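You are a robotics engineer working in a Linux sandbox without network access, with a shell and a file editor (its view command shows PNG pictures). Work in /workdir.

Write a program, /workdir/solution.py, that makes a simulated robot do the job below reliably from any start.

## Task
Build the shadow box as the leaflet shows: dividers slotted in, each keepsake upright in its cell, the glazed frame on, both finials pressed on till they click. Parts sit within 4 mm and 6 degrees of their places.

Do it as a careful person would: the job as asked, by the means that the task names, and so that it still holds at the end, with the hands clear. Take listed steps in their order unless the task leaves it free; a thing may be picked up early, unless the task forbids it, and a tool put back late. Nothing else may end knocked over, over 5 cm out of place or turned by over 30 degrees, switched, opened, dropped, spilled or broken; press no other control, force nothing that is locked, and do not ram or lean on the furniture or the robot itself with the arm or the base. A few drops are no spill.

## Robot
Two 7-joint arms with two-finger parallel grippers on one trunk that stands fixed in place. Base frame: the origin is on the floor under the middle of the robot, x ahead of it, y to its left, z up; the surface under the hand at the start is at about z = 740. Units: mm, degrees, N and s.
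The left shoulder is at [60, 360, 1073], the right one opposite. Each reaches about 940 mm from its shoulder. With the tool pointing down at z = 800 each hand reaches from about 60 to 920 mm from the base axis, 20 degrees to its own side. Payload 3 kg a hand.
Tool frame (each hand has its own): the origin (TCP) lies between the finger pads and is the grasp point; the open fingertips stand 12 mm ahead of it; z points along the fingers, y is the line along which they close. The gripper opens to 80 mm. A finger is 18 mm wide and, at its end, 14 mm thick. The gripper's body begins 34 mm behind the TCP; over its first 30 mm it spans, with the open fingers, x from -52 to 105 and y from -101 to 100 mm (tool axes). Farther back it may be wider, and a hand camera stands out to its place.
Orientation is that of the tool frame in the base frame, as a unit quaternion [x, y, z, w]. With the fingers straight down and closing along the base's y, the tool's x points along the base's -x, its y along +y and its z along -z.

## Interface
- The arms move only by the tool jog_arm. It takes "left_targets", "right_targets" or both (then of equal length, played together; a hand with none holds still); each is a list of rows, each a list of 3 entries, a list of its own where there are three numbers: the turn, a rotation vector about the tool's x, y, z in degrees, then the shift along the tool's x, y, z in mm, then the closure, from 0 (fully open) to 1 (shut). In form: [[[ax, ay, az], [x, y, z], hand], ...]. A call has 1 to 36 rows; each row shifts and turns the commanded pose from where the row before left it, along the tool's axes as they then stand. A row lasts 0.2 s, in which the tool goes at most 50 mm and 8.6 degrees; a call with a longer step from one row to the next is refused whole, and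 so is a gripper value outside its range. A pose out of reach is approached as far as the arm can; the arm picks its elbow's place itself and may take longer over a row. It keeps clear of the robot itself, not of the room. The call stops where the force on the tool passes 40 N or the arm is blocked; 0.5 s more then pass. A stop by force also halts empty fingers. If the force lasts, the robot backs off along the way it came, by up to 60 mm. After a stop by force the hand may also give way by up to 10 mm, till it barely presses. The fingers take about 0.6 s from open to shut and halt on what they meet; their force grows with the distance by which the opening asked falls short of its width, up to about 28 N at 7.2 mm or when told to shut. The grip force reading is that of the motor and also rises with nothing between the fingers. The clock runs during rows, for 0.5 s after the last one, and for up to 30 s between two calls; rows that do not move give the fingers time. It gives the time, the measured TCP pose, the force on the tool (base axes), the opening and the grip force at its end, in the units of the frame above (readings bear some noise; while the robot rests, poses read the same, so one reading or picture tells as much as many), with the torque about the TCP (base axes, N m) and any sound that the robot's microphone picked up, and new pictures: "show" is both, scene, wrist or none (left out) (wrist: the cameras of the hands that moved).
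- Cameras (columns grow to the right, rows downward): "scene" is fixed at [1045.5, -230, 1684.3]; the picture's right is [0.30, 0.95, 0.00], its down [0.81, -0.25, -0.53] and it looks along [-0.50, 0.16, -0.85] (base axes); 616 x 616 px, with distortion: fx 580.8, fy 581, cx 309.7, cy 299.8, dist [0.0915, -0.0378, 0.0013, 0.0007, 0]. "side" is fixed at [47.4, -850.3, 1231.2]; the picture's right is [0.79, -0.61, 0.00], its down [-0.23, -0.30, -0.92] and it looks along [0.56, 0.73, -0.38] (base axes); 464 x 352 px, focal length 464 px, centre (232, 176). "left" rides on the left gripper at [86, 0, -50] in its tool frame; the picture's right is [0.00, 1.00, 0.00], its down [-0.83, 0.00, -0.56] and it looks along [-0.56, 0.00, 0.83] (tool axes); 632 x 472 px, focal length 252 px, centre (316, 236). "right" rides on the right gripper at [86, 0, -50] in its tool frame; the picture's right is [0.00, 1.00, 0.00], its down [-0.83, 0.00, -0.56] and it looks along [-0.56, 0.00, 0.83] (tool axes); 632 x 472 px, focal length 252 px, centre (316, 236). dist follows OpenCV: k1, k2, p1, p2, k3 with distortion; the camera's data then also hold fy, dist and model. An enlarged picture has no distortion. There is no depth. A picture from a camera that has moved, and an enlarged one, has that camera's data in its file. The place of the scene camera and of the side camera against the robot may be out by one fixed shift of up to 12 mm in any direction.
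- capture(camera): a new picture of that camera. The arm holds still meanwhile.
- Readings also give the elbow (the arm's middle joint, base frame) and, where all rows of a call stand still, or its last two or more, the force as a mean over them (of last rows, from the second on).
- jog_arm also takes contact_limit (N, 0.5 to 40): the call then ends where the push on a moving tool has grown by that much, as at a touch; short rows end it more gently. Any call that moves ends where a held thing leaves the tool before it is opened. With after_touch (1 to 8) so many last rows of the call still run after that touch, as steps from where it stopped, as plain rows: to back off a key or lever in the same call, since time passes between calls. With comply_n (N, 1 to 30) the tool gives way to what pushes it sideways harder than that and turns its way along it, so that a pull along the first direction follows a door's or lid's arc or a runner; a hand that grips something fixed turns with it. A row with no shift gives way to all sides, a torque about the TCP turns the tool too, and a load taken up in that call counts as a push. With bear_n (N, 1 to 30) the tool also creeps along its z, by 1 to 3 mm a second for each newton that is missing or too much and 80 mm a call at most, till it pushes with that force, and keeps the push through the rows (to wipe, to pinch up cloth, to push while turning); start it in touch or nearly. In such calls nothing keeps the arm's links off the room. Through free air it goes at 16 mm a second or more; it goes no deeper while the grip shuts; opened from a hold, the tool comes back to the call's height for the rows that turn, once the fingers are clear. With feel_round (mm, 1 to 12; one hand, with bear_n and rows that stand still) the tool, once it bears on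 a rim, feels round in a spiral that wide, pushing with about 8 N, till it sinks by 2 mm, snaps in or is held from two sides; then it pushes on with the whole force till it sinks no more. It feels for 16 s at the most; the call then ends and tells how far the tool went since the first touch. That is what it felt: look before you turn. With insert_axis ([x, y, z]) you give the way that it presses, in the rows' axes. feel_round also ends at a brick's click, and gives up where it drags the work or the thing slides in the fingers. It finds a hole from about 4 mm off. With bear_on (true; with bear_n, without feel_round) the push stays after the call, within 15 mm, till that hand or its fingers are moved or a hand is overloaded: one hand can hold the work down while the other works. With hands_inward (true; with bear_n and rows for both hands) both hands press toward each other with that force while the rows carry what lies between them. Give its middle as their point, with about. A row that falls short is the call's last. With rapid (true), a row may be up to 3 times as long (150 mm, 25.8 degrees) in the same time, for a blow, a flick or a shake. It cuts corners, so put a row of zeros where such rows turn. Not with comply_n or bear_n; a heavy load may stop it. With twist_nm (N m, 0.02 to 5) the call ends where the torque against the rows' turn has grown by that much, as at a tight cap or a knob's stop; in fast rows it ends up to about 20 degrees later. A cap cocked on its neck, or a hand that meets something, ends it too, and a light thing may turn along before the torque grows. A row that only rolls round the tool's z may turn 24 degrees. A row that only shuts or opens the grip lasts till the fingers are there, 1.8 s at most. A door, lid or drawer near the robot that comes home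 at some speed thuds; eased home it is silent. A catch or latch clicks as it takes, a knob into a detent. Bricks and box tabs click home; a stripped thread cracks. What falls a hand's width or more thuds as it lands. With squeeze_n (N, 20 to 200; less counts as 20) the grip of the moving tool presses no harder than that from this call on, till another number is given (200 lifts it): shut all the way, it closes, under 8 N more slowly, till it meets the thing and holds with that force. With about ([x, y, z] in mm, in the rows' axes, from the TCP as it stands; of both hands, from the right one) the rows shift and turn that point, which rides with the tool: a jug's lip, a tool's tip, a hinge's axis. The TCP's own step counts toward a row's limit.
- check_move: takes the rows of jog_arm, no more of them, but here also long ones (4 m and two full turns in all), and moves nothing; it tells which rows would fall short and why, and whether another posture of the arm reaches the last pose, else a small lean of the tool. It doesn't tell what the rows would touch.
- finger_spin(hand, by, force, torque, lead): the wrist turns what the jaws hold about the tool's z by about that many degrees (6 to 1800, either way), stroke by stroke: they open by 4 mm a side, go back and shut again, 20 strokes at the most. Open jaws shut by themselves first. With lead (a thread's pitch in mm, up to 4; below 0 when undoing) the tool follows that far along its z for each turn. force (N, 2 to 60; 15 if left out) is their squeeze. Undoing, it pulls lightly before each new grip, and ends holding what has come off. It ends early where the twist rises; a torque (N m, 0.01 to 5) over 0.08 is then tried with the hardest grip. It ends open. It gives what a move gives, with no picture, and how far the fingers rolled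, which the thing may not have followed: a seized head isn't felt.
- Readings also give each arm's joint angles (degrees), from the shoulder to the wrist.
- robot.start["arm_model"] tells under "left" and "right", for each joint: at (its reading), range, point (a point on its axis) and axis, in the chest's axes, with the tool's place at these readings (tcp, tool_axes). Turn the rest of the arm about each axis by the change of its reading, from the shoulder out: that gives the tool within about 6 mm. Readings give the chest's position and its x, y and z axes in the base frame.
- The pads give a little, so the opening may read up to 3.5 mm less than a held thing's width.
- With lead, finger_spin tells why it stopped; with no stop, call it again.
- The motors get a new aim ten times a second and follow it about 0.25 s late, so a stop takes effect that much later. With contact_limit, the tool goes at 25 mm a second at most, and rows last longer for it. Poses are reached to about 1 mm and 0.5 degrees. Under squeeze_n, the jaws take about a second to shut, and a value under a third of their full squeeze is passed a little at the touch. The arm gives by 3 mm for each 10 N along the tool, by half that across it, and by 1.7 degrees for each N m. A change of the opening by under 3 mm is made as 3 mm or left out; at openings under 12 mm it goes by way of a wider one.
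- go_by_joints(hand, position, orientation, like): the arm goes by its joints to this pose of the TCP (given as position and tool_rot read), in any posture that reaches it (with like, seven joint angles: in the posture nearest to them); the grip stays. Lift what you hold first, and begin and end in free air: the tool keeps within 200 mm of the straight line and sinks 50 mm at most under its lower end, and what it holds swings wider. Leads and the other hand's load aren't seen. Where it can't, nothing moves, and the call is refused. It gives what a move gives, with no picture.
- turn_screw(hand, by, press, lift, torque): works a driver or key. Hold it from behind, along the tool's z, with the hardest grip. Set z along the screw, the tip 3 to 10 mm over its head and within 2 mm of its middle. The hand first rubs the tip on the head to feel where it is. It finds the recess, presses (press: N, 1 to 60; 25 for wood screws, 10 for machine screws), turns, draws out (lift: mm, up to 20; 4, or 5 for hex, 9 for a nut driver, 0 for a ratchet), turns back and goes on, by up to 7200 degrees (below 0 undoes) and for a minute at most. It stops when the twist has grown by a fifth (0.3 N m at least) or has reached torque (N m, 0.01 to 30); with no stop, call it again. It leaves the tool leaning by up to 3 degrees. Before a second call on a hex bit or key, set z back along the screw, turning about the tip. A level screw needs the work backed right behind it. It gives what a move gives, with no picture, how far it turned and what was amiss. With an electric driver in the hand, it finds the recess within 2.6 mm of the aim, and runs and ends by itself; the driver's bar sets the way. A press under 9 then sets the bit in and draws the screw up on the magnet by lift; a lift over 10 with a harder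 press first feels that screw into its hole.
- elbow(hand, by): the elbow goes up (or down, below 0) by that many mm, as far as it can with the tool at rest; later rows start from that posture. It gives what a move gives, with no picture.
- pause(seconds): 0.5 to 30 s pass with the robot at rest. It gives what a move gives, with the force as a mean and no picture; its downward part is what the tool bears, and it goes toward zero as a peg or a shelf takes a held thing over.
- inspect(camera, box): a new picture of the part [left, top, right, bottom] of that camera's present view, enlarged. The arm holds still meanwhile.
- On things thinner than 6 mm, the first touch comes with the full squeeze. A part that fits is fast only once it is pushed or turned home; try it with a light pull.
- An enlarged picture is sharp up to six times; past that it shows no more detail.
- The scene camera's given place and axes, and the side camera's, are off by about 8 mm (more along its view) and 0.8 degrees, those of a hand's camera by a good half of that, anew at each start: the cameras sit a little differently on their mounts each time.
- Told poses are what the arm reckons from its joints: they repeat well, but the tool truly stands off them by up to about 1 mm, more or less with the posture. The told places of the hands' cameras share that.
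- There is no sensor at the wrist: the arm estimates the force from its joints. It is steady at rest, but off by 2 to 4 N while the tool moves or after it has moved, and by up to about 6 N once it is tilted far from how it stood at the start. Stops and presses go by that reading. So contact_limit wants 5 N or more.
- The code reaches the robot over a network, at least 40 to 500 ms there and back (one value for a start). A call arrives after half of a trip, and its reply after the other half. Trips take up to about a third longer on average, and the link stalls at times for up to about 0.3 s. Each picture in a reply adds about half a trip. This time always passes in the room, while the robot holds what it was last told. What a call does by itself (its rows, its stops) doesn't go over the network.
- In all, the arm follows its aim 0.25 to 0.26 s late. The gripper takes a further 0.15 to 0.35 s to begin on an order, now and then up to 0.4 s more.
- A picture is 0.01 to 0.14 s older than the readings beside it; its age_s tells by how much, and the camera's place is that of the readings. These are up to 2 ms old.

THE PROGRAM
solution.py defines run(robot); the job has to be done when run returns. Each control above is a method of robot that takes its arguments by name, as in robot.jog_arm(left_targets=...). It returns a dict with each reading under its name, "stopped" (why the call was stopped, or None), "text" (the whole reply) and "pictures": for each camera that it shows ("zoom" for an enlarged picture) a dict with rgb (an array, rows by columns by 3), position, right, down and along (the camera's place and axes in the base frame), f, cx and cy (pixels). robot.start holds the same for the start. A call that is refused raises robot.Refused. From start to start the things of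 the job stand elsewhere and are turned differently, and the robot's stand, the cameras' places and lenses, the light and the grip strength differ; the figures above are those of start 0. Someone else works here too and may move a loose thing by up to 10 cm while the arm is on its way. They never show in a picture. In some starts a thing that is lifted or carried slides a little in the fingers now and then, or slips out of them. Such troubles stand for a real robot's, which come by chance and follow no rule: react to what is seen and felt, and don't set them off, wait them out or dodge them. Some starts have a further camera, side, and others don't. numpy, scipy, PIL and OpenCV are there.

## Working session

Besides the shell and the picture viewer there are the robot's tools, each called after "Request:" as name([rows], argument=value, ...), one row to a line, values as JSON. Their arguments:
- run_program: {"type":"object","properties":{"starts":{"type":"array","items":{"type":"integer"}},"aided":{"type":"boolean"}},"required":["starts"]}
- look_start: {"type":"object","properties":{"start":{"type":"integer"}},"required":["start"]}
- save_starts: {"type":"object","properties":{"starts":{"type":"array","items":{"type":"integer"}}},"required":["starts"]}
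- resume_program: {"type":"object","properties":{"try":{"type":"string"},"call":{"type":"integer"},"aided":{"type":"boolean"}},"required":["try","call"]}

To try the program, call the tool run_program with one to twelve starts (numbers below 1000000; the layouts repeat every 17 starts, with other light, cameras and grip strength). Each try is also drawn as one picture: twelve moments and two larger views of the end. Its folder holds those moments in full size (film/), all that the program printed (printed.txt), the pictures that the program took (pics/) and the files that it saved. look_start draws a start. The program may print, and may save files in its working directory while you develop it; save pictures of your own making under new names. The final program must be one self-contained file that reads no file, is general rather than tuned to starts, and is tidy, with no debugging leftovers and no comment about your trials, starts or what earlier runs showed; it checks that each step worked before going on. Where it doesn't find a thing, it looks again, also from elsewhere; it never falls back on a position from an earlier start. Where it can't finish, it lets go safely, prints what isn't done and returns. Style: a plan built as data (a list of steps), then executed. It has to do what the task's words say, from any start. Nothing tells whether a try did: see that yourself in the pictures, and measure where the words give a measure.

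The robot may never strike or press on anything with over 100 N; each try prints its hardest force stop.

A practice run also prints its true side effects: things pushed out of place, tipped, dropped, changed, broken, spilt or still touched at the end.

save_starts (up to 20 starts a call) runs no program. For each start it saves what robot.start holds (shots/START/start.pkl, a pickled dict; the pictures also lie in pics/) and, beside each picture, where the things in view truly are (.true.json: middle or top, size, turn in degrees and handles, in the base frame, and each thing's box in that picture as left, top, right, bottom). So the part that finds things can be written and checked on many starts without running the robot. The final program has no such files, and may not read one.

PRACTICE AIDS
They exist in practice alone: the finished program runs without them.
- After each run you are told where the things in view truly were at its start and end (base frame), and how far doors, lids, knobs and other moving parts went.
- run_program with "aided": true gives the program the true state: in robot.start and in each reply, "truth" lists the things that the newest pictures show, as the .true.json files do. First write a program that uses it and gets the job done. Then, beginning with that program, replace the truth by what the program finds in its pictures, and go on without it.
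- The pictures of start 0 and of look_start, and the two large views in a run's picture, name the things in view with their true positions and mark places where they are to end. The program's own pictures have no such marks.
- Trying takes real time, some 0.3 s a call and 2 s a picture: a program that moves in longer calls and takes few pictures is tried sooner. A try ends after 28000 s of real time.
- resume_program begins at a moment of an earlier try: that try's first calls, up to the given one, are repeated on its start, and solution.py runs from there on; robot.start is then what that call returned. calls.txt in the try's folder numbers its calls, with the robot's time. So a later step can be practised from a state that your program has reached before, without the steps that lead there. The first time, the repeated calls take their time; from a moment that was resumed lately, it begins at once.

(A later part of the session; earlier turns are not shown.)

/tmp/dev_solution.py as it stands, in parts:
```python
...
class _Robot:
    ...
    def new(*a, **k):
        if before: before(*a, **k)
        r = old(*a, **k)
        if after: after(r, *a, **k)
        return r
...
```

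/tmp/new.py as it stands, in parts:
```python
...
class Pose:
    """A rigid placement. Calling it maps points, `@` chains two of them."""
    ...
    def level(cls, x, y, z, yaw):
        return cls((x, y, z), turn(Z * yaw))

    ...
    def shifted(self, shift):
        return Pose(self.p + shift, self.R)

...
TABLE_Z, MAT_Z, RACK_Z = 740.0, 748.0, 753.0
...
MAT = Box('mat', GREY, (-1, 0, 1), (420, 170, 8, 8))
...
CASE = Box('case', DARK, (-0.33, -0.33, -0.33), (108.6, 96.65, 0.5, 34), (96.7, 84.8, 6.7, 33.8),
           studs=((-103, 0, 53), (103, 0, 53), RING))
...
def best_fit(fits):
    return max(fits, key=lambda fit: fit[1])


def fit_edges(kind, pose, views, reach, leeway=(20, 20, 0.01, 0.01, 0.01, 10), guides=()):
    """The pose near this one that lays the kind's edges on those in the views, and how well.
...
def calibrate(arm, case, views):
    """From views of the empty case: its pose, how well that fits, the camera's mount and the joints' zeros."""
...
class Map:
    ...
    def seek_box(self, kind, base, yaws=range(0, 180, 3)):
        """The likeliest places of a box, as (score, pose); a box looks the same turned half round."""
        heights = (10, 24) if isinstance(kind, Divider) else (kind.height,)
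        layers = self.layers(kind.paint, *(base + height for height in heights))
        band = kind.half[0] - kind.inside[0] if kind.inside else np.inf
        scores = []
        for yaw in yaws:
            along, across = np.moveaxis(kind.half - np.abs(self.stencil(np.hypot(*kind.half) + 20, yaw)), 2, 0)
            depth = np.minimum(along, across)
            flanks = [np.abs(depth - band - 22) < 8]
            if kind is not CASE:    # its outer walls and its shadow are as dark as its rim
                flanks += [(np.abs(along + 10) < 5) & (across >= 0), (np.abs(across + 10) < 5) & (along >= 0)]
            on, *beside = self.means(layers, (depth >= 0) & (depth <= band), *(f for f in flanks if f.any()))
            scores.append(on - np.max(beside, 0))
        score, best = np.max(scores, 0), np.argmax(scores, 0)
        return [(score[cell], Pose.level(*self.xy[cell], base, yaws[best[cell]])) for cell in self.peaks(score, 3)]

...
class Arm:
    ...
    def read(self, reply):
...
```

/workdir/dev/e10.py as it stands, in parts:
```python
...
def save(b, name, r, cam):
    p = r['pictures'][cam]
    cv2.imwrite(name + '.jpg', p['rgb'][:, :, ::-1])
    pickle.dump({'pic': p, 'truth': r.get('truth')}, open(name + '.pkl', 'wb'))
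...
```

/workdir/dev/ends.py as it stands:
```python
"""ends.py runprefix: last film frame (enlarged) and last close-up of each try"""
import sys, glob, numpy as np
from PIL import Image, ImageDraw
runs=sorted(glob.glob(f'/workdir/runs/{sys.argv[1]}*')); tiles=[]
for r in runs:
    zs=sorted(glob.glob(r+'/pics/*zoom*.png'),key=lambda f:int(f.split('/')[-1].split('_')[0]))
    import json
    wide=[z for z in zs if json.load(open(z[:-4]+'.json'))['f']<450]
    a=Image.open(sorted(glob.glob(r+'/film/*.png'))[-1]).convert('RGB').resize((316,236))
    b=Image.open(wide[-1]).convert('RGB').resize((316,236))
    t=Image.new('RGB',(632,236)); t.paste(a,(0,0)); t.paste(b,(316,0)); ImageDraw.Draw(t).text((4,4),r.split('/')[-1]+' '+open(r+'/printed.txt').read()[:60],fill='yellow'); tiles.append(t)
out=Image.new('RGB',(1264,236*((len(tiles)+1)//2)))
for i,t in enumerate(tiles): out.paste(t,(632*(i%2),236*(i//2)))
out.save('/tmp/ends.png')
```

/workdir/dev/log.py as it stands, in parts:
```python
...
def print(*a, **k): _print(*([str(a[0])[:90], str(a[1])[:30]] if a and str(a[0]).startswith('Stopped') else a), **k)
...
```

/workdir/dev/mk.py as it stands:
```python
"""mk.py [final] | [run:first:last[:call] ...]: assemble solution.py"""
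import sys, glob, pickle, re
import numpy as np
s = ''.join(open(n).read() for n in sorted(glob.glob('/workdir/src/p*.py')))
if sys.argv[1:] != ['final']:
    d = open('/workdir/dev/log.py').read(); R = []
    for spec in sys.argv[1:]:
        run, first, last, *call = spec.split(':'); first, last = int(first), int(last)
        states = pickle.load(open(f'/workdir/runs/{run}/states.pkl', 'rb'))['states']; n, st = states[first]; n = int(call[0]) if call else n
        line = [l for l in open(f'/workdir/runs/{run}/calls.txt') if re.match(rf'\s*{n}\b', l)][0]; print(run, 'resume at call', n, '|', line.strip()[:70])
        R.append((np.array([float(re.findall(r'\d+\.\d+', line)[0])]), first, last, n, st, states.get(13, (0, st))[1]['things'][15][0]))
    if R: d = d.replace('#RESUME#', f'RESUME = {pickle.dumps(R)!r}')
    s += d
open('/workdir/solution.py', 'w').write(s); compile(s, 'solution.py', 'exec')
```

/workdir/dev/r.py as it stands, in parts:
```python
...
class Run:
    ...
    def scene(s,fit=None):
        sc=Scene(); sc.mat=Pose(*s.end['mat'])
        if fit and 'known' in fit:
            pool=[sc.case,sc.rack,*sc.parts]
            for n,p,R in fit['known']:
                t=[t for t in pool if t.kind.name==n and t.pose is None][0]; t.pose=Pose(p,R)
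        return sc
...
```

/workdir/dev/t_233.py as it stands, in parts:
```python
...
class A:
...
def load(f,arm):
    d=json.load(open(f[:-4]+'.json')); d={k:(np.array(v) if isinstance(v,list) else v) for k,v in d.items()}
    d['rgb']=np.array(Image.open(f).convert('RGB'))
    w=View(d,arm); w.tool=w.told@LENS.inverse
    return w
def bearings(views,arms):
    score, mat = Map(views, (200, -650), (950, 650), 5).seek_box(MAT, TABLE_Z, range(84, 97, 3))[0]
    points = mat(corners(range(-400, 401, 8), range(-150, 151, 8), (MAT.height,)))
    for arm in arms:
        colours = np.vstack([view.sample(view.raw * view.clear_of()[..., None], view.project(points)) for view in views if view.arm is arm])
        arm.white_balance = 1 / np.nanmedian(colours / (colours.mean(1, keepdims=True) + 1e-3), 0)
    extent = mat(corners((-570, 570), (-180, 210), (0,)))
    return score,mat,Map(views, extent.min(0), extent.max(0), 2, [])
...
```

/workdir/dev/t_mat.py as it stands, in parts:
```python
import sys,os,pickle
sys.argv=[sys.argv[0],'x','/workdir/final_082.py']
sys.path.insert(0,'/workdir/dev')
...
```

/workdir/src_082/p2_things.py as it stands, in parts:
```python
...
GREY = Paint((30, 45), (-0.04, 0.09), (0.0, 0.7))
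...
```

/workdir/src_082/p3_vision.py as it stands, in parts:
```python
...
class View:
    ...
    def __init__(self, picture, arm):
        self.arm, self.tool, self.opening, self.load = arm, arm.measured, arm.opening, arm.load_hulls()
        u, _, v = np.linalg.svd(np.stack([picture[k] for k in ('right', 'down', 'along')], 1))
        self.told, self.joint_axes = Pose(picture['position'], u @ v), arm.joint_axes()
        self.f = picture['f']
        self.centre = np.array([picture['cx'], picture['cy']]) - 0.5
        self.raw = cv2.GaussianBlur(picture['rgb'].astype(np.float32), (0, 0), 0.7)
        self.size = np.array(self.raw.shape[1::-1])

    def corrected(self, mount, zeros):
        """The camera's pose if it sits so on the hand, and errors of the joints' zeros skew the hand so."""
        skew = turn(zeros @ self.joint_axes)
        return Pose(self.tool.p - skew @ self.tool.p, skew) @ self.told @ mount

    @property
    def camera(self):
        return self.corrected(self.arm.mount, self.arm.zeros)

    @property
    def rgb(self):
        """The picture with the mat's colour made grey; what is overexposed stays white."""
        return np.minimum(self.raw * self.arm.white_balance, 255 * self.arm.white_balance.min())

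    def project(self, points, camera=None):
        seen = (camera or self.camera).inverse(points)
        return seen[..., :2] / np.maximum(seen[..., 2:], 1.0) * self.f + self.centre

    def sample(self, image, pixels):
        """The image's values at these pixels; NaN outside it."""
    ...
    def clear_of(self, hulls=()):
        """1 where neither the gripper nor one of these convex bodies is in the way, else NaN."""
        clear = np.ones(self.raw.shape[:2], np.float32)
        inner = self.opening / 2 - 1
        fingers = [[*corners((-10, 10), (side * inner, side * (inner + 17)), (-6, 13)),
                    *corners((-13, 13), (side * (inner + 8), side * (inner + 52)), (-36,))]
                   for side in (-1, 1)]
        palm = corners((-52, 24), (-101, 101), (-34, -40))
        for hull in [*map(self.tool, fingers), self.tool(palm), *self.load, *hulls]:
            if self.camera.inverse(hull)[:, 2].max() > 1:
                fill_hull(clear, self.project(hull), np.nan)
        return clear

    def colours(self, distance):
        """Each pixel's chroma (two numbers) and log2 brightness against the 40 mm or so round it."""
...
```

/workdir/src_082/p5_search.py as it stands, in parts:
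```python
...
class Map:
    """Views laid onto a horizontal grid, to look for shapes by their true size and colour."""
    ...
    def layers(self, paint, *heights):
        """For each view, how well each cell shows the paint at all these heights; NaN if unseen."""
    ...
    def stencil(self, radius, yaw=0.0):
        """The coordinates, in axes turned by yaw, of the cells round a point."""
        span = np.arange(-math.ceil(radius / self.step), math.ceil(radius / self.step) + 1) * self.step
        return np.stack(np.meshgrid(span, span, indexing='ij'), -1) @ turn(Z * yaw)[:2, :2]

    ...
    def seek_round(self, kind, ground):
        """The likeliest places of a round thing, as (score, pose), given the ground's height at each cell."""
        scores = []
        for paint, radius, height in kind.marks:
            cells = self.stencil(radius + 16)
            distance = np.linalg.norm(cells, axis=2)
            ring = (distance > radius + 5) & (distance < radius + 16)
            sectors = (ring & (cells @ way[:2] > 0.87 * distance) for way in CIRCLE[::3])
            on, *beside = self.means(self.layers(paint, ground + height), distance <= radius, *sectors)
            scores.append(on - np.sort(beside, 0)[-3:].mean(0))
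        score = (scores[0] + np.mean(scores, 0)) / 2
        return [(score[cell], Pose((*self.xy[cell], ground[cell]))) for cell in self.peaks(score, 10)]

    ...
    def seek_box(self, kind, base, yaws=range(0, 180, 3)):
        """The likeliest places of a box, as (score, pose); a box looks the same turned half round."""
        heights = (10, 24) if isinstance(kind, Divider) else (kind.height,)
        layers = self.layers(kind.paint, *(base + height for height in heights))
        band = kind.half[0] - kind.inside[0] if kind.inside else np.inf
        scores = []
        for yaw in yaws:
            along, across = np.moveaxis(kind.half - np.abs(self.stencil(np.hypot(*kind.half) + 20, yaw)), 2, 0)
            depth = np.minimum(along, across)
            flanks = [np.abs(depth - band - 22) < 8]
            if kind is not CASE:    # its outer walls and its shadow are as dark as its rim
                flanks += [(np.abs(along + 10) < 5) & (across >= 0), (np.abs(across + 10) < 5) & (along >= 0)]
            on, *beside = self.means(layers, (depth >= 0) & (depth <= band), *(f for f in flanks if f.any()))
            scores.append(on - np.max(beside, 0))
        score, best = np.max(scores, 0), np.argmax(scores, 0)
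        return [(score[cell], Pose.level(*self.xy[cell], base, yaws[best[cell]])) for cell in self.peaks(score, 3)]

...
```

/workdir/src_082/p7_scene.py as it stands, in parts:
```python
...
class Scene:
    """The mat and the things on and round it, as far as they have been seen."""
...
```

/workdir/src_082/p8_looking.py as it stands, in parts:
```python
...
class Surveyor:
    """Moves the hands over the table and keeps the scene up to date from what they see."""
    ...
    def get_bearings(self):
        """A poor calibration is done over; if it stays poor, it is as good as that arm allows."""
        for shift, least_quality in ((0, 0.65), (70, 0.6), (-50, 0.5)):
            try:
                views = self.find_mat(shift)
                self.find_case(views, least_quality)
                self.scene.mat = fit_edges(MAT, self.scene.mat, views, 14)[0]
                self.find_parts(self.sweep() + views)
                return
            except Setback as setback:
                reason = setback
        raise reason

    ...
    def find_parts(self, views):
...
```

```bash
cd /workdir; sed 's/scores.append(on - np.max(beside, 0))/scores.append(on - (np.mean if kind is MAT else np.max)(beside, 0))/' final_082.py > /tmp/new.py
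cat > dev/t_mat2.py <<'E'
import sys,os,pickle
sys.argv=[sys.argv[0],'x','/tmp/new.py']
sys.path.insert(0,'/workdir/dev')
from t_233 import *
from multiprocessing import Pool
cv2.setNumThreads(1)
np.set_printoptions(suppress=True,precision=1,linewidth=220)
A.joint_axes=lambda s: np.zeros((7,3)); A.zeros=np.zeros(7)
def truth(n):
    for f in glob.glob(f'/workdir/shots/{n%17}/**/*.true.json',recursive=True):
        T=json.load(open(f)); T=T if isinstance(T,list) else T.get('things',T)
        ds=[t for t in T if 'divider' in t['name']]
        if len(ds)==4: return np.mean([t['centre'] for t in ds],0)[:2]-(90,270)
def one(d):
    L,R=A('left'),A('right'); T=truth(int(d.split('start')[-1]))
    fs=sorted((f for f in glob.glob(d+'/pics/*.png') if not f.split('/')[-1].startswith('000')),key=lambda f:int(f.split('/')[-1].split('_')[0]))
    if T is None or not ('left' in fs[0] and 'right' in fs[3] and all('zoom' in f for f in fs[4:14]) and not any('zoom' in f for f in fs[14:22])): return d+' skipped'
    views=[load(f,L if 'left' in f else R) for f in fs[:4]]
    score,mat,chart=bearings(views,[L,R])
    case = fit_edges(CASE, chart.seek_box(CASE, MAT_Z)[0][1], views, 36)[0]
    for arm,g in ((R,fs[4:9]),(L,fs[9:14])):
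        own=[load(f,arm) for f in g]
        case,q,arm.mount,arm.zeros=best_fit(calibrate(arm,case@Pose.level(0,0,0,y),own) for y in (0,90))
    sweep=[load(f,L if 'left' in f else R) for f in fs[14:22]]
    f14=fit_edges(MAT,mat,views,14); f36=fit_edges(MAT,mat,views,36); s=fit_edges(MAT,f36[0],views+sweep,36)
    off=[fit_edges(MAT,fit_edges(MAT,mat.shifted(Y*y),views,36)[0],views+sweep,36)[0].p[1]-T[1] for y in (-40,40)]
    return f"{d[-13:]} {score:.2f} seek {mat.p[:2]-T} f14 {f14[0].p[:2]-T} {f14[1]:.2f} f36 {f36[0].p[:2]-T} {f36[1]:.2f} sweep {s[0].p[:2]-T} {s[0].yaw:.2f} {s[1]:.2f} off {np.array(off)}"
if __name__=='__main__':
    ds={int(d.split('start')[-1]):d for d in sorted(glob.glob('/workdir/runs/*_start*')) if d.split('start')[-1].isdigit() and len(glob.glob(d+'/pics/*.png'))>26}
    with Pool(2) as p:
        for l in p.imap(one,list(ds.values())[::-1]):
            if l: print(l,flush=True)
E
time OMP_NUM_THREADS=1 timeout 570 python dev/t_mat2.py
```

```text
/082_start268 0.67 seek [  0. -10.] f14 [ 0.2 -0.2] 0.50 f36 [ 0.2 -0.2] 0.48 sweep [-0.  -0.1] 90.04 0.46 off [-48.9  -0.1]
/082_start267 0.63 seek [5. 5.] f14 [ 1.1 -0.4] 0.45 f36 [ 1.1 -0.4] 0.45 sweep [ 1.  -0.4] 89.97 0.46 off [-0.4 38. ]
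/082_start266 0.67 seek [-5.  0.] f14 [-0.1  0.3] 0.39 f36 [-0.1  0.3] 0.39 sweep [-0.  -0.6] 89.89 0.45 off [-0.6 40.1]
/082_start265 0.66 seek [0. 0.] f14 [0.3 0.8] 0.55 f36 [0.3 0.8] 0.54 sweep [0.2 0.8] 89.97 0.58 off [-51.2  50.5]
/workdir/runs/082_start264 skipped
/082_start263 0.61 seek [0. 0.] f14 [0.1 0.3] 0.39 f36 [0.1 0.3] 0.40 sweep [0.1 0.1] 89.99 0.47 off [-51.   32.7]
/082_start262 0.65 seek [ 0. -5.] f14 [1.2 0.9] 0.40 f36 [1.2 0.9] 0.39 sweep [1.1 1. ] 90.10 0.38 off [-39.2   1. ]
/082_start261 0.67 seek [0. 0.] f14 [0.2 0.7] 0.34 f36 [0.2 0.8] 0.34 sweep [-0.2  0.7] 89.92 0.41 off [-47.1  39.1]
/082_start260 0.67 seek [0. 0.] f14 [0.5 0.4] 0.36 f36 [0.4 0.4] 0.36 sweep [0.4 0.4] 90.27 0.34 off [-51.9  40.3]
/082_start259 0.56 seek [-5. 35.] f14 [ 1.1 39.5] 0.38 f36 [ 1.1 39.5] 0.38 sweep [ 1.2 48.5] 89.98 0.33 off [ 0.3 48.5]
/082_start258 0.65 seek [-5. -5.] f14 [-0.3  1. ] 0.37 f36 [-0.4  0.9] 0.36 sweep [-0.2  0.2] 90.12 0.32 off [0.2 0.2]
/082_start257 0.63 seek [0. 0.] f14 [0.7 1.2] 0.34 f36 [0.7 1.2] 0.34 sweep [0.7 1.1] 90.13 0.32 off [-48.4  50.3]
/079_start316 0.60 seek [-5. -5.] f14 [0.5 0.2] 0.51 f36 [0.5 0.2] 0.51 sweep [ 0.4 -0.5] 90.04 0.55 off [-53.   38.2]
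/workdir/runs/080_start315 skipped
/080_start314 0.64 seek [0. 0.] f14 [0.9 0.7] 0.39 f36 [0.9 0.6] 0.37 sweep [0.8 1.2] 89.98 0.35 off [-52.5  32.2]
/080_start313 0.65 seek [5. 0.] f14 [ 1.5 -0.5] 0.57 f36 [ 1.5 -0.5] 0.57 sweep [ 1.3 -0.8] 90.06 0.56 off [-49.9  -0.8]
/079_start312 0.69 seek [0. 0.] f14 [0.9 0. ] 0.36 f36 [0.9 0. ] 0.34 sweep [0.6 0.2] 90.10 0.35 off [-51.1  39.2]
/079_start311 0.68 seek [0. 0.] f14 [0.2 0.6] 0.47 f36 [0.1 0.5] 0.47 sweep [0.2 0.6] 90.20 0.48 off [-50.2  39.4]
/079_start310 0.67 seek [0. 5.] f14 [1.8 2.1] 0.26 f36 [1.7 1. ] 0.19 sweep [0.9 0.3] 89.91 0.30 off [-50.7  42.3]
/079_start309 0.63 seek [0. 5.] f14 [0.6 1.8] 0.46 f36 [0.6 1.8] 0.45 sweep [0.7 1.8] 89.94 0.50 off [1.7 1.8]
/080_start308 0.58 seek [-10.   0.] f14 [1.3 0.9] 0.44 f36 [1.3 1. ] 0.43 sweep [1.1 0.6] 90.02 0.39 off [-49.4  39.6]
/078_start307 0.54 seek [-5.  0.] f14 [0.1 1.3] 0.45 f36 [0.1 1.3] 0.45 sweep [0.3 1.2] 89.98 0.45 off [-48.   39.4]
/078_start306 0.66 seek [0. 5.] f14 [1.4 0. ] 0.55 f36 [ 1.4 -0. ] 0.55 sweep [ 0.9 -0.1] 90.08 0.45 off [-55.7  -0. ]
/078_start304 0.63 seek [ 0. 10.] f14 [0.2 2.1] 0.33 f36 [0.2 2. ] 0.34 sweep [ 0.1 -0.4] 90.05 0.38 off [-0.4 47. ]
/078_start303 0.64 seek [0. 0.] f14 [0.7 0.6] 0.44 f36 [0.7 0.6] 0.43 sweep [0.6 0. ] 89.98 0.40 off [-50.5  40.1]
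/081_start302 0.67 seek [0. 5.] f14 [0.6 1.7] 0.40 f36 [0.6 1.7] 0.40 sweep [0.6 1.7] 90.05 0.42 off [-47.2   1.7]
/081_start301 0.70 seek [0. 5.] f14 [0.3 1.3] 0.55 f36 [0.3 1.3] 0.55 sweep [0.1 1.3] 90.03 0.57 off [ 1.3 40.4]
/081_start300 0.69 seek [-5.  5.] f14 [0.5 0.4] 0.38 f36 [0.5 0.4] 0.38 sweep [ 0.4 -0.2] 90.00 0.40 off [-0.2 39.8]
/077_start256 0.63 seek [-15.   5.] f14 [-0.7  0.7] 0.42 f36 [-0.8  0.7] 0.42 sweep [-0.3  0.5] 89.98 0.54 off [ 0.5 39.2]
/077_start255 0.66 seek [0. 0.] f14 [1.  0.1] 0.47 f36 [1.1 0.2] 0.48 sweep [1.  0.7] 89.95 0.45 off [-53.8   0.7]
real	1m24.966s
user	2m46.389s
sys	0m1.193s
```

```bash
cd /workdir; cat > dev/t_mat3.py <<'E'
import sys
sys.path.insert(0,'/workdir/dev')
from t_mat2 import *
rows=[]
for d in ('082_start259','082_start264','082_start260'):
    L,R=A('left'),A('right')
    fs=sorted((f for f in glob.glob('/workdir/runs/'+d+'/pics/*.png') if not f.split('/')[-1].startswith('000')),key=lambda f:int(f.split('/')[-1].split('_')[0]))
    views=[load(f,L if 'left' in f else R) for f in fs[:4]]; row=[]; print([f.split('/')[-1] for f in fs[:24]])
    for k in range(2):
        m=Map(views, (200, -650), (950, 650), 5); lay=m.layers(GREY,748)
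        row.append(np.nan_to_num(np.nanmean(lay,0),nan=0.3)); bearings(views,[L,R])
    rows.append(np.hstack(row))
Image.fromarray(cv2.resize((np.vstack(rows)*255).astype(np.uint8),None,fx=2.5,fy=2.5,interpolation=0)).save('/tmp/m.png')
E
python dev/t_mat3.py 2>&1 | grep -v -i warn
```

```text
  row.append(np.nan_to_num(np.nanmean(lay,0),nan=0.3)); bearings(views,[L,R])
['003_left.png', '006_left.png', '011_right.png', '013_right.png', '016_zoom.png', '018_zoom.png', '021_zoom.png', '023_zoom.png', '026_zoom.png', '033_zoom.png', '035_zoom.png', '038_zoom.png', '040_zoom.png', '043_zoom.png', '050_right.png', '054_right.png', '057_right.png', '061_right.png', '067_left.png', '070_left.png', '074_left.png', '077_left.png', '081_zoom.png', '084_zoom.png']
['005_left.png', '007_left.png', '012_right.png', '015_right.png', '017_zoom.png', '020_zoom.png', '022_zoom.png', '025_zoom.png', '027_zoom.png', '034_left.png', '037_left.png', '042_right.png', '044_right.png', '047_zoom.png', '049_zoom.png', '052_zoom.png', '054_zoom.png', '057_zoom.png', '065_zoom.png', '067_zoom.png', '070_zoom.png', '072_zoom.png', '075_zoom.png', '082_right.png']
['005_left.png', '007_left.png', '012_right.png', '015_right.png', '018_zoom.png', '020_zoom.png', '023_zoom.png', '025_zoom.png', '028_zoom.png', '035_zoom.png', '037_zoom.png', '040_zoom.png', '042_zoom.png', '045_zoom.png', '052_right.png', '056_right.png', '060_right.png', '063_right.png', '069_left.png', '073_left.png', '077_left.png', '080_left.png', '084_zoom.png', '087_zoom.png']
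```

View /tmp/m.png

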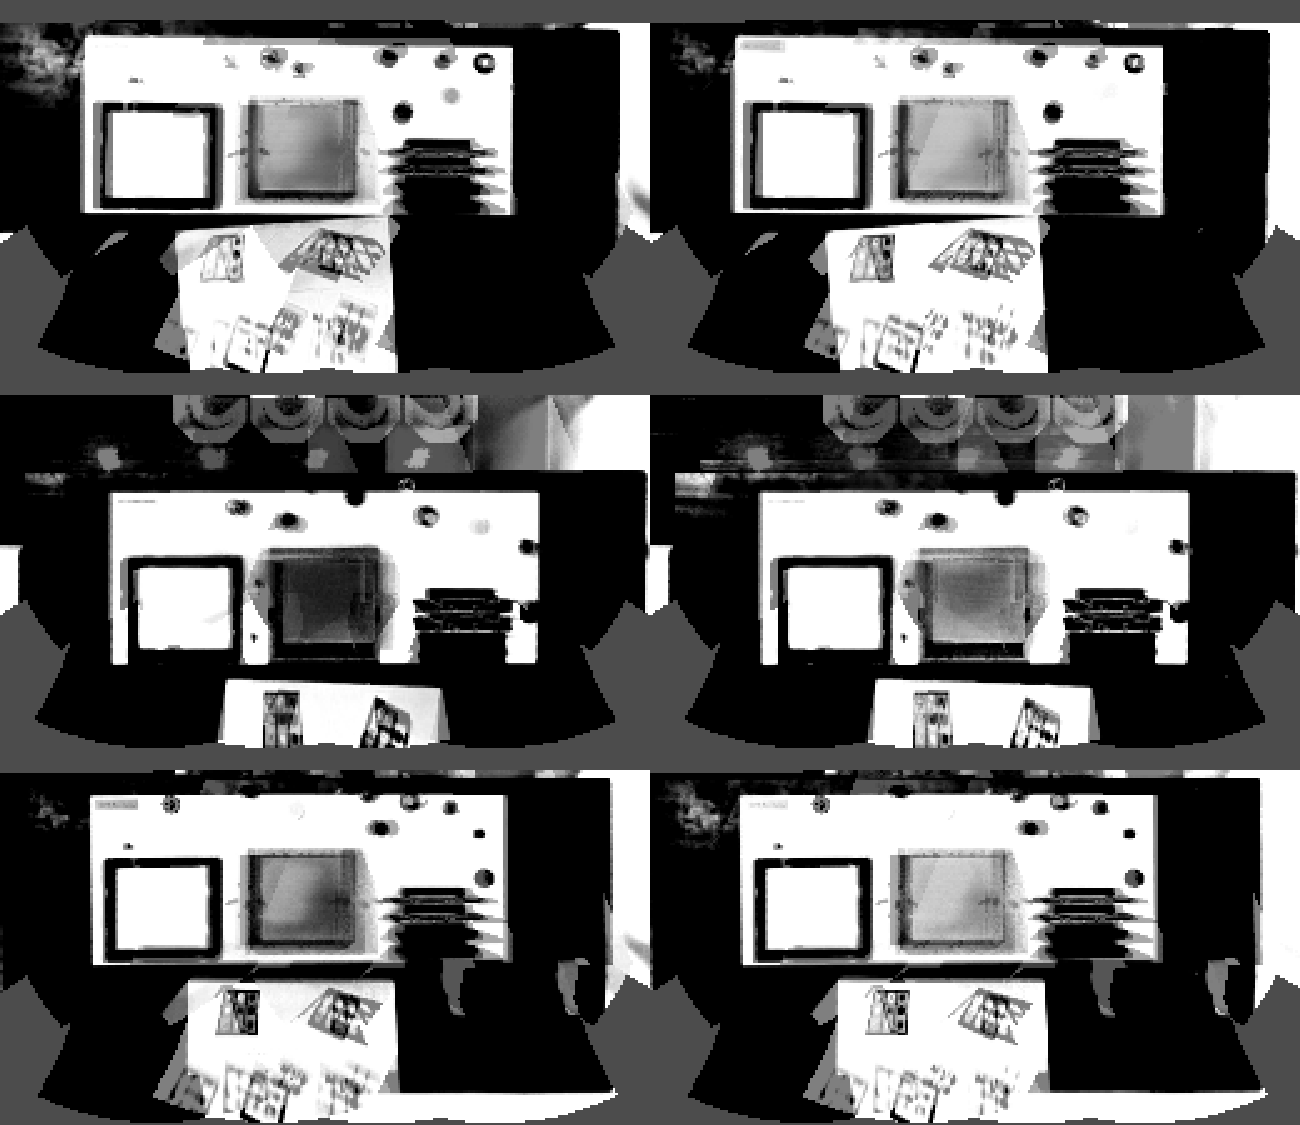

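```bash
cd /workdir; python - <<'E'
import re
def sub(f,a,b):
    s=open(f).read(); assert s.count(a)==1,(f,a,s.count(a)); open(f,'w').write(s.replace(a,b))
sub('src/p5_search.py',"""        scores = []
        for yaw in yaws:
            along, across = np.moveaxis(kind.half - np.abs(self.stencil(np.hypot(*kind.half) + 20, yaw)), 2, 0)
""","""        gap = 15 if kind is MAT else 5      # the mat is sought before the cameras are calibrated
        scores = []
        for yaw in yaws:
            along, across = np.moveaxis(kind.half - np.abs(self.stencil(np.hypot(*kind.half) + 4 * gap, yaw)), 2, 0)
""")
sub('src/p5_search.py',"""                flanks += [(np.abs(along + 10) < 5) & (across >= 0), (np.abs(across + 10) < 5) & (along >= 0)]
""","""                flanks += [(np.abs(a + 2 * gap) < gap) & (b >= 0) for a, b in ((along, across), (across, along))]
""")
sub('src/p3_vision.py',"""        self.raw = cv2.GaussianBlur(picture['rgb'].astype(np.float32), (0, 0), 0.7)
        self.size = np.array(self.raw.shape[1::-1])
""","""        self.pixels = picture['rgb']
        self.size = np.array(self.pixels.shape[1::-1])
""")
sub('src/p3_vision.py',"""    @property
    def rgb(self):
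""","""    @property
    def raw(self):
        return cv2.GaussianBlur(self.pixels.astype(np.float32), (0, 0), 0.7)

    @property
    def rgb(self):
""")
sub('src/p3_vision.py',"np.ones(self.raw.shape[:2], np.float32)","np.ones(self.pixels.shape[:2], np.float32)")
E
grep -n "\.raw" src/*.py; python dev/mk.py final; cp solution.py /tmp/new.py; sed -i "s#'/workdir/final_082.py'#'/tmp/new.py'#" dev/t_mat.py; OMP_NUM_THREADS=1 timeout 560 python dev/t_mat.py | cut -c1-62
```

```text
src/p3_vision.py:41:        return np.minimum(self.raw * self.arm.white_balance, 255 * self.arm.white_balance.min())
src/p4_round.py:111:    hub, dial = (view.sample(view.raw.mean(2), view.project(pose(Round.rings((r, WATCH.height) for r in radii))))
src/p8_looking.py:170:            colours = np.vstack([view.sample(view.raw * view.clear_of()[..., None], view.project(points))
57
/019_start107 0.64 seek [-6. -5.] again 0.67 [-11.  -5.] f14 [
/019_start108 0.63 seek [-6. -5.] again 0.65 [-6.  5.] f14 [-5
/019_start109 0.61 seek [-6.  5.] again 0.63 [-1.  5.] f14 [-0
/019_start110 0.63 seek [-6. 10.] again 0.66 [-1.  5.] f14 [0.
/019_start111 0.57 seek [-6.  0.] again 0.65 [-6. -5.] f14 [-4
/077_start255 0.62 seek [-6.  5.] again 0.63 [-6.  5.] f14 [2.
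/077_start256 0.42 seek [-26.  10.] again 0.43 [-26.  10.] f14
/081_start300 0.62 seek [-6.  5.] again 0.63 [-6.  5.] f14 [-4
/081_start301 0.68 seek [-1.  5.] again 0.68 [-1.  5.] f14 [1.
/081_start302 0.56 seek [-11.   0.] again 0.59 [-6.  0.] f14 [
/078_start303 0.63 seek [ 4. 10.] again 0.67 [ 4. 10.] f14 [1.
/078_start304 0.58 seek [-11.   0.] again 0.61 [-11.   0.] f14
/078_start306 0.60 seek [-6. -5.] again 0.60 [-6.  0.] f14 [-0
/078_start307 0.45 seek [-21.   0.] again 0.47 [-21.   0.] f14
/080_start308 0.43 seek [-31.   0.] again 0.41 [-31.   0.] f14
/079_start309 0.61 seek [-6. 10.] again 0.64 [-1. 10.] f14 [-2
/079_start310 0.51 seek [4. 5.] again 0.52 [4. 5.] f14 [3.7 0.
/079_start311 0.64 seek [-11.   0.] again 0.69 [-11.   0.] f14
/079_start312 0.68 seek [-1.  0.] again 0.69 [-1.  0.] f14 [-1
/080_start313 0.57 seek [-1.  0.] again 0.57 [-1.  0.] f14 [3.
/080_start314 0.63 seek [-1.  0.] again 0.66 [-1.  0.] f14 [-0
/080_start315 0.56 seek [-11.  -5.] again 0.58 [-11.  -5.] f14
/079_start316 0.60 seek [-11.   0.] again 0.61 [-11.   0.] f14
/082_start257 0.50 seek [-11.   0.] again 0.50 [-6.  0.] f14 [
/082_start258 0.60 seek [-6.  0.] again 0.63 [-6.  0.] f14 [-3
/082_start259 0.59 seek [-16. -10.] again 0.58 [-16. -10.] f14
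/082_start260 0.60 seek [-11. -10.] again 0.62 [-11. -10.] f14
/082_start261 0.67 seek [-1.  0.] again 0.70 [-1.  0.] f14 [-0
/082_start262 0.59 seek [-1.  5.] again 0.60 [-1.  5.] f14 [-0
/082_start263 0.62 seek [4. 0.] again 0.66 [4. 0.] f14 [ 2.7 -
/082_start264 0.62 seek [-6. -5.] again 0.65 [-6. -5.] f14 [-3
/082_start265 0.59 seek [-6. -5.] again 0.60 [-6. -5.] f14 [-0
/082_start266 0.58 seek [-11.   0.] again 0.60 [-11.   0.] f14
/082_start267 0.60 seek [-1.  5.] again 0.66 [-1.  5.] f14 [2.
/082_start268 0.55 seek [-11.  -5.] again 0.56 [-11.  -5.] f14
```

```bash
cd /workdir; cat > dev/t_264.py <<'E'
import sys
sys.path.insert(0,'/workdir/dev')
from t_mat2 import *
import resource
rss=lambda: resource.getrusage(resource.RUSAGE_SELF).ru_maxrss//1024
print('rss',rss())
fs=sorted((f for f in glob.glob('/workdir/runs/082_start264/pics/*.png') if not f.split('/')[-1].startswith('000')),key=lambda f:int(f.split('/')[-1].split('_')[0]))
for g in (fs[:9],fs[9:18]):
    L,R=A('left'),A('right')
    views=[load(f,L if 'left' in f else R) for f in g[:4]]
    score,mat,chart=bearings(views,[L,R]); c=chart.seek_box(CASE, MAT_Z); print(mat.p,[(round(float(s),2),p.p,p.yaw) for s,p in c],'rss',rss())
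    case = fit_edges(CASE, c[0][1], views, 36)[0]; print(case.p,case.yaw)
    own=[load(f,R) for f in g[4:]]
    for y in (0,90):
        r=calibrate(R,case@Pose.level(0,0,0,y),own); print('  ',r[0].p,r[0].yaw,r[1],r[2].p)
print(chart.colours[0].dtype, views[0].rgb.dtype, L.white_balance.dtype,'rss',rss())
sweep=[load(f,L if 'left' in f else R) for f in fs[23:31]]
s=Surveyor.__new__(Surveyor); s.scene=Scene(); s.scene.mat=mat; s.scene.case.pose=case
s.find_parts(sweep+views); print('rss',rss())
E
python dev/t_264.py
```

```text
rss 99
[600.  -5. 740.] [(0.72, array([624.,   9., 748.]), 90.0), (0.55, array([626., -17., 748.]), 93.0), (0.37, array([624., -43., 748.]), 90.0)] rss 209
[638.5  -7.8 748. ] 89.95882969824432
   [638.9  -1.2 747.9] 89.55849537664614 0.8664546899841018 [4.2 0.4 5.4]
   [641.3   0.1 747.9] 179.66337021993388 0.30952380952380953 [ 0.  -4.3 -0.7]
[600.  -5. 740.] [(0.68, array([630.,  -3., 748.]), 90.0), (0.54, array([628.,  23., 748.]), 93.0), (0.46, array([630., -29., 748.]), 90.0)] rss 210
[638.3  -7.5 748. ] 89.96700569445787
   [638.9  -1.3 747.7] 89.62007557151445 0.8457869634340223 [4.2 0.7 5.6]
   [640.4   0.2 748. ] 179.76240507710972 0.29545454545454547 [ 1.1 -4.9 -1.3]
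float32 float32 float32 rss 210
rss 281
```

```bash
cd /workdir; cp src_082/p5_search.py src/p5_search.py; python - <<'E'
def sub(f,a,b):
    s=open(f).read(); assert s.count(a)==1,(f,a,s.count(a)); open(f,'w').write(s.replace(a,b))
sub('src/p5_search.py',"""        scores = []
        for yaw in yaws:
            along, across = np.moveaxis(kind.half - np.abs(self.stencil(np.hypot(*kind.half) + 20, yaw)), 2, 0)
""","""        scores, radius = [], kind.radius + (50 if kind is MAT else 19)
        for yaw in yaws:
            along, across = np.moveaxis(kind.half - np.abs(self.stencil(radius, yaw)), 2, 0)
""")
sub('src/p5_search.py',"""            if kind is not CASE:    # its outer walls and its shadow are as dark as its rim
""","""            if kind is MAT:     # uncalibrated cameras misjudge its length, and the leaflet at its side is as grey
                flanks += [(np.abs(along + 40) < 20) & (across >= 0)]
            elif kind is not CASE:      # its outer walls and its shadow are as dark as its rim
""")
E
python dev/mk.py final; cp solution.py /tmp/new.py;  OMP_NUM_THREADS=1 timeout 560 python dev/t_mat.py | cut -c1-58
```

```text
57
/019_start107 0.67 seek [-1.  0.] again 0.72 [-1.  0.] f14
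/019_start108 0.64 seek [-6.  0.] again 0.65 [-1. 10.] f14
/019_start109 0.68 seek [4. 0.] again 0.71 [4. 0.] f14 [-0
/019_start110 0.64 seek [-6. 10.] again 0.70 [-6. 10.] f14
/019_start111 0.59 seek [-6.  0.] again 0.72 [-6. -5.] f14
/077_start255 0.65 seek [ -1. -15.] again 0.65 [ -1. -15.]
/077_start256 0.67 seek [-6.  5.] again 0.68 [-6.  5.] f14
/081_start300 0.70 seek [-6.  5.] again 0.72 [-6.  5.] f14
/081_start301 0.73 seek [-1.  5.] again 0.73 [-1.  5.] f14
/081_start302 0.68 seek [-1.  0.] again 0.71 [ -1. -15.] f
/078_start303 0.66 seek [-1. 10.] again 0.72 [-1. 10.] f14
/078_start304 0.67 seek [4. 0.] again 0.72 [4. 5.] f14 [2.
/078_start306 0.66 seek [ -1. -10.] again 0.69 [ -1. -10.]
/078_start307 0.54 seek [-6.  0.] again 0.70 [-6.  0.] f14
/080_start308 0.60 seek [-6.  0.] again 0.69 [-11.   0.] f
/079_start309 0.65 seek [-6. 10.] again 0.72 [-6.  5.] f14
/079_start310 0.69 seek [ 4. 10.] again 0.72 [ 4. 10.] f14
/079_start311 0.69 seek [-1.  0.] again 0.74 [-1.  0.] f14
/079_start312 0.71 seek [-1.  5.] again 0.73 [-1.  5.] f14
/080_start313 0.67 seek [4. 0.] again 0.69 [4. 0.] f14 [3.
/080_start314 0.65 seek [-1.  0.] again 0.69 [-1.  0.] f14
/080_start315 0.62 seek [ -6. -10.] again 0.68 [ -6. -10.]
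/079_start316 0.66 seek [-6.  0.] again 0.71 [-6.  0.] f14
/082_start257 0.68 seek [-1.  0.] again 0.70 [-1.  0.] f14
/082_start258 0.67 seek [-6.  0.] again 0.72 [-6.  0.] f14
/082_start259 0.69 seek [-1.  0.] again 0.74 [-11.  -5.] f
/082_start260 0.68 seek [-1.  0.] again 0.72 [-1.  0.] f14
/082_start261 0.69 seek [-1.  5.] again 0.73 [-1.  5.] f14
/082_start262 0.70 seek [-1. -5.] again 0.70 [-1. -5.] f14
/082_start263 0.63 seek [-1.  0.] again 0.70 [-1.  0.] f14
/082_start264 0.65 seek [-6. -5.] again 0.71 [-6. -5.] f14
/082_start265 0.66 seek [-1.  5.] again 0.70 [-1.  5.] f14
/082_start266 0.69 seek [-6.  5.] again 0.70 [-6. 10.] f14
/082_start267 0.64 seek [-1.  5.] again 0.72 [-1.  5.] f14
/082_start268 0.68 seek [ -1. -10.] again 0.71 [ -1. -25.]
```

```bash
cd /workdir; sed -i 's/(np.abs(along + 40) < 20)/(np.abs(along + 30) < 15)/; s/(50 if kind is MAT else 19)/(45 if kind is MAT else 19)/' src/p5_search.py; sed -i 's/fit_edges(MAT, self.scene.mat, views, 14)/fit_edges(MAT, self.scene.mat, views, 22)/' src/p8_looking.py; python dev/mk.py final; cp solution.py /tmp/new.py;  OMP_NUM_THREADS=1 timeout 560 python dev/t_mat.py | cut -c1-58 | paste - - ; sed -i 's/f14=fit_edges(MAT,mat,views,14)/f14=fit_edges(MAT,mat,views,22)/; s/off=\[.*$/off=[fit_edges(MAT,Pose((*T,740),mat.R).shifted(Y*y),views,22)[0].p[1]-T[1] for y in (-20,-15,15,20)]/' dev/t_mat2.py; OMP_NUM_THREADS=1 timeout 570 python dev/t_mat2.py | sed 's/f36.*off/off/'
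```

```text
57	/019_start107 0.67 seek [-1. -5.] again 0.72 [-1. -5.] f14
/019_start108 0.64 seek [-6.  5.] again 0.65 [-1. 10.] f14	/019_start109 0.68 seek [4. 5.] again 0.71 [ 4. 10.] f14 [
/019_start110 0.64 seek [-6. 10.] again 0.69 [-6. 10.] f14	/019_start111 0.59 seek [-6.  0.] again 0.72 [-6. -5.] f14
/077_start255 0.68 seek [-1. 10.] again 0.68 [-1. 10.] f14	/077_start256 0.67 seek [-6.  5.] again 0.68 [-6.  5.] f14
/081_start300 0.70 seek [-6.  5.] again 0.73 [-6.  5.] f14	/081_start301 0.73 seek [-1.  5.] again 0.73 [-1.  5.] f14
/081_start302 0.67 seek [-1.  5.] again 0.69 [ -1. -10.] f	/078_start303 0.66 seek [-1. 10.] again 0.72 [-1.  5.] f14
/078_start304 0.67 seek [4. 0.] again 0.71 [4. 0.] f14 [2.	/078_start306 0.65 seek [ -1. -15.] again 0.68 [ -1. -15.]
/078_start307 0.54 seek [-6.  0.] again 0.70 [-6.  0.] f14	/080_start308 0.60 seek [-6.  0.] again 0.69 [-11.   0.] f
/079_start309 0.65 seek [-6.  5.] again 0.71 [-6.  5.] f14	/079_start310 0.69 seek [4. 5.] again 0.73 [4. 5.] f14 [3.
/079_start311 0.69 seek [-1.  0.] again 0.74 [-1.  0.] f14	/079_start312 0.70 seek [-1. 10.] again 0.72 [-1. 10.] f14
/080_start313 0.67 seek [  4. -15.] again 0.69 [  4. -15.]	/080_start314 0.65 seek [-1.  0.] again 0.69 [-1.  0.] f14
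/080_start315 0.62 seek [ -6. -10.] again 0.68 [ -6. -10.]	/079_start316 0.66 seek [-6.  0.] again 0.71 [-6. -5.] f14
/082_start257 0.68 seek [-1.  0.] again 0.70 [-1.  0.] f14	/082_start258 0.67 seek [-6. -5.] again 0.72 [-6. -5.] f14
/082_start259 0.69 seek [ -1. -10.] again 0.74 [-11. -10.]	/082_start260 0.68 seek [-1.  0.] again 0.73 [-1.  0.] f14
/082_start261 0.69 seek [-1. 10.] again 0.73 [-1. 10.] f14	/082_start262 0.69 seek [ -1. -15.] again 0.69 [ -1. -15.]
/082_start263 0.63 seek [-1.  0.] again 0.70 [-1.  0.] f14	/082_start264 0.65 seek [-6. -5.] again 0.71 [-6. -5.] f14
/082_start265 0.66 seek [-1.  5.] again 0.70 [-1.  5.] f14	/082_start266 0.69 seek [-6.  5.] again 0.71 [-6.  5.] f14
/082_start267 0.63 seek [-1.  5.] again 0.72 [-1.  5.] f14	/082_start268 0.68 seek [-1.  0.] again 0.70 [-1.  0.] f14
/082_start268 0.68 seek [0. 0.] f14 [ 0.2 -0.2] 0.48 off [-0.2 -0.2 -0.2 -0.1]
/082_start267 0.63 seek [0. 5.] f14 [ 1.1 -0.4] 0.46 off [-0.5 -0.5 -0.4 -0.4]
/082_start266 0.69 seek [-5.  5.] f14 [-0.1  0.4] 0.40 off [0.2 0.3 0.4 0.3]
/082_start265 0.66 seek [0. 5.] f14 [0.4 0.8] 0.54 off [0.8 0.8 0.8 0.9]
/workdir/runs/082_start264 skipped
/082_start263 0.63 seek [0. 0.] f14 [0.1 0.3] 0.39 off [ 0.2  0.2  0.3 32.7]
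/082_start262 0.69 seek [  0. -15.] f14 [1.1 0.9] 0.39 off [0.8 0.9 0.9 0.9]
/082_start261 0.69 seek [ 0. 10.] f14 [0.2 0.8] 0.35 off [0.7 0.7 0.8 0.8]
/082_start260 0.68 seek [0. 0.] f14 [0.4 0.4] 0.36 off [0.4 0.4 0.5 0.5]
/082_start259 0.69 seek [  0. -10.] f14 [1.1 0.8] 0.43 off [0.8 0.8 0.8 0.8]
/082_start258 0.67 seek [-5. -5.] f14 [-0.4  0.9] 0.36 off [-20.8   1.    1.1   1. ]
/082_start257 0.68 seek [0. 0.] f14 [0.7 1.2] 0.34 off [1.2 1.2 1.2 1.2]
/079_start316 0.66 seek [-5.  0.] f14 [0.5 0.2] 0.50 off [0.2 0.2 0.3 0.3]
/workdir/runs/080_start315 skipped
/080_start314 0.65 seek [0. 0.] f14 [0.9 0.7] 0.37 off [ 0.4  0.5  0.8 30.5]
/080_start313 0.67 seek [  5. -15.] f14 [ 1.5 -0.5] 0.57 off [-0.5 -0.5 -0.5 -0.5]
/079_start312 0.70 seek [ 0. 10.] f14 [0.9 0. ] 0.36 off [0. 0. 0. 0.]
/079_start311 0.69 seek [0. 0.] f14 [0.2 0.5] 0.47 off [0.5 0.5 0.6 0.6]
/079_start310 0.69 seek [5. 5.] f14 [1.8 1.8] 0.22 off [0.4 0.5 1.5 2.2]
/079_start309 0.65 seek [-5.  5.] f14 [0.6 1.7] 0.45 off [-19.7   1.7   1.7   1.7]
/080_start308 0.60 seek [-5.  0.] f14 [1.3 0.9] 0.42 off [0.9 0.9 0.9 1. ]
/078_start307 0.54 seek [-5.  0.] f14 [0.1 1.3] 0.45 off [1.3 1.3 1.3 1.3]
/078_start306 0.65 seek [  0. -15.] f14 [ 1.4 -0. ] 0.55 off [-0. -0.  0.  0.]
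/078_start304 0.67 seek [5. 0.] f14 [0.3 2. ] 0.35 off [2.  2.  2.1 2.1]
/078_start303 0.66 seek [ 0. 10.] f14 [0.7 0.6] 0.43 off [-0.   0.3  0.7  0.8]
/081_start302 0.67 seek [0. 5.] f14 [0.6 1.7] 0.40 off [1.6 1.6 1.7 1.7]
/081_start301 0.73 seek [0. 5.] f14 [0.3 1.3] 0.55 off [-26.    1.3   1.3   1.3]
/081_start300 0.70 seek [-5.  5.] f14 [0.5 0.4] 0.38 off [0.4 0.4 0.4 0.4]
/077_start256 0.67 seek [-5.  5.] f14 [-0.8  0.7] 0.42 off [0.7 0.6 0.7 0.7]
/077_start255 0.68 seek [ 0. 10.] f14 [0.9 0.1] 0.44 off [0.1 0.1 0.7 0.7]
```

```bash
cd /workdir; python dev/t_264.py; cp final_082.py /tmp/new.py; echo OLD; python dev/t_264.py; cp solution.py /tmp/new.py; sed -n 14,34p runs/082_start264/calls.txt | tr '\n' ';'; python dev/ends.py 082
```

```text
rss 99
[600.  -5. 740.] [(0.72, array([624.,   9., 748.]), 90.0), (0.55, array([626., -17., 748.]), 93.0), (0.37, array([624., -43., 748.]), 90.0)] rss 209
[638.5  -7.8 748. ] 89.95882969824432
   [638.9  -1.2 747.9] 89.55849537664614 0.8664546899841018 [4.2 0.4 5.4]
   [641.3   0.1 747.9] 179.66337021993388 0.30952380952380953 [ 0.  -4.3 -0.7]
[600.  -5. 740.] [(0.68, array([630.,  -3., 748.]), 90.0), (0.54, array([628.,  23., 748.]), 93.0), (0.46, array([630., -29., 748.]), 90.0)] rss 212
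[638.3  -7.5 748. ] 89.96700569445787
   [638.9  -1.3 747.7] 89.62007557151445 0.8457869634340223 [4.2 0.7 5.6]
   [640.4   0.2 748. ] 179.76240507710972 0.29545454545454547 [ 1.1 -4.9 -1.3]
float32 float32 float32 rss 212
rss 278
OLD
rss 99
[595.  40. 740.] [(0.72, array([625.5,   7.8, 748. ]), 90.0), (0.53, array([625.5, -18.2, 748. ]), 93.0), (0.38, array([803.5,  -4.2, 748. ]), 90.0)] rss 235
[638.5  -7.8 748. ] 89.9573199602218
   [638.9  -1.2 747.9] 89.559444335839 0.8680445151033387 [4.2 0.4 5.4]
   [640.3   3.2 748. ] 179.6085425831545 0.2971014492753623 [ 0.7 -6.   0.8]
[600.  40. 740.] [(0.68, array([630.,   0., 748.]), 90.0), (0.49, array([630., -26., 748.]), 90.0), (0.48, array([628.,  26., 748.]), 93.0)] rss 235
[638.3  -7.6 748. ] 89.98393057954861
   [638.9  -1.3 747.7] 89.6191683882857 0.8426073131955485 [4.2 0.7 5.6]
   [640.4   0.3 748. ] 179.74717553412572 0.30303030303030304 [ 1.1 -4.8 -1.4]
float32 float32 float32 rss 235
rss 320
14 22.8 s inspect;15 25.6 s jog_arm;16 25.7 s inspect;17 28.3 s jog_arm;18 28.3 s inspect;19 31.6 s jog_arm;20 31.6 s inspect;21 35.0 s jog_arm;22 35.1 s inspect;23 37.2 s jog_arm;24 41.4 s jog_arm;25 43.1 s jog_arm;26 45.3 s jog_arm;27 45.3 s capture;28 48.1 s jog_arm;29 48.2 s capture;30 50.2 s jog_arm;31 51.8 s jog_arm;32 54.0 s jog_arm;33 54.0 s capture;34 56.8 s jog_arm;
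```

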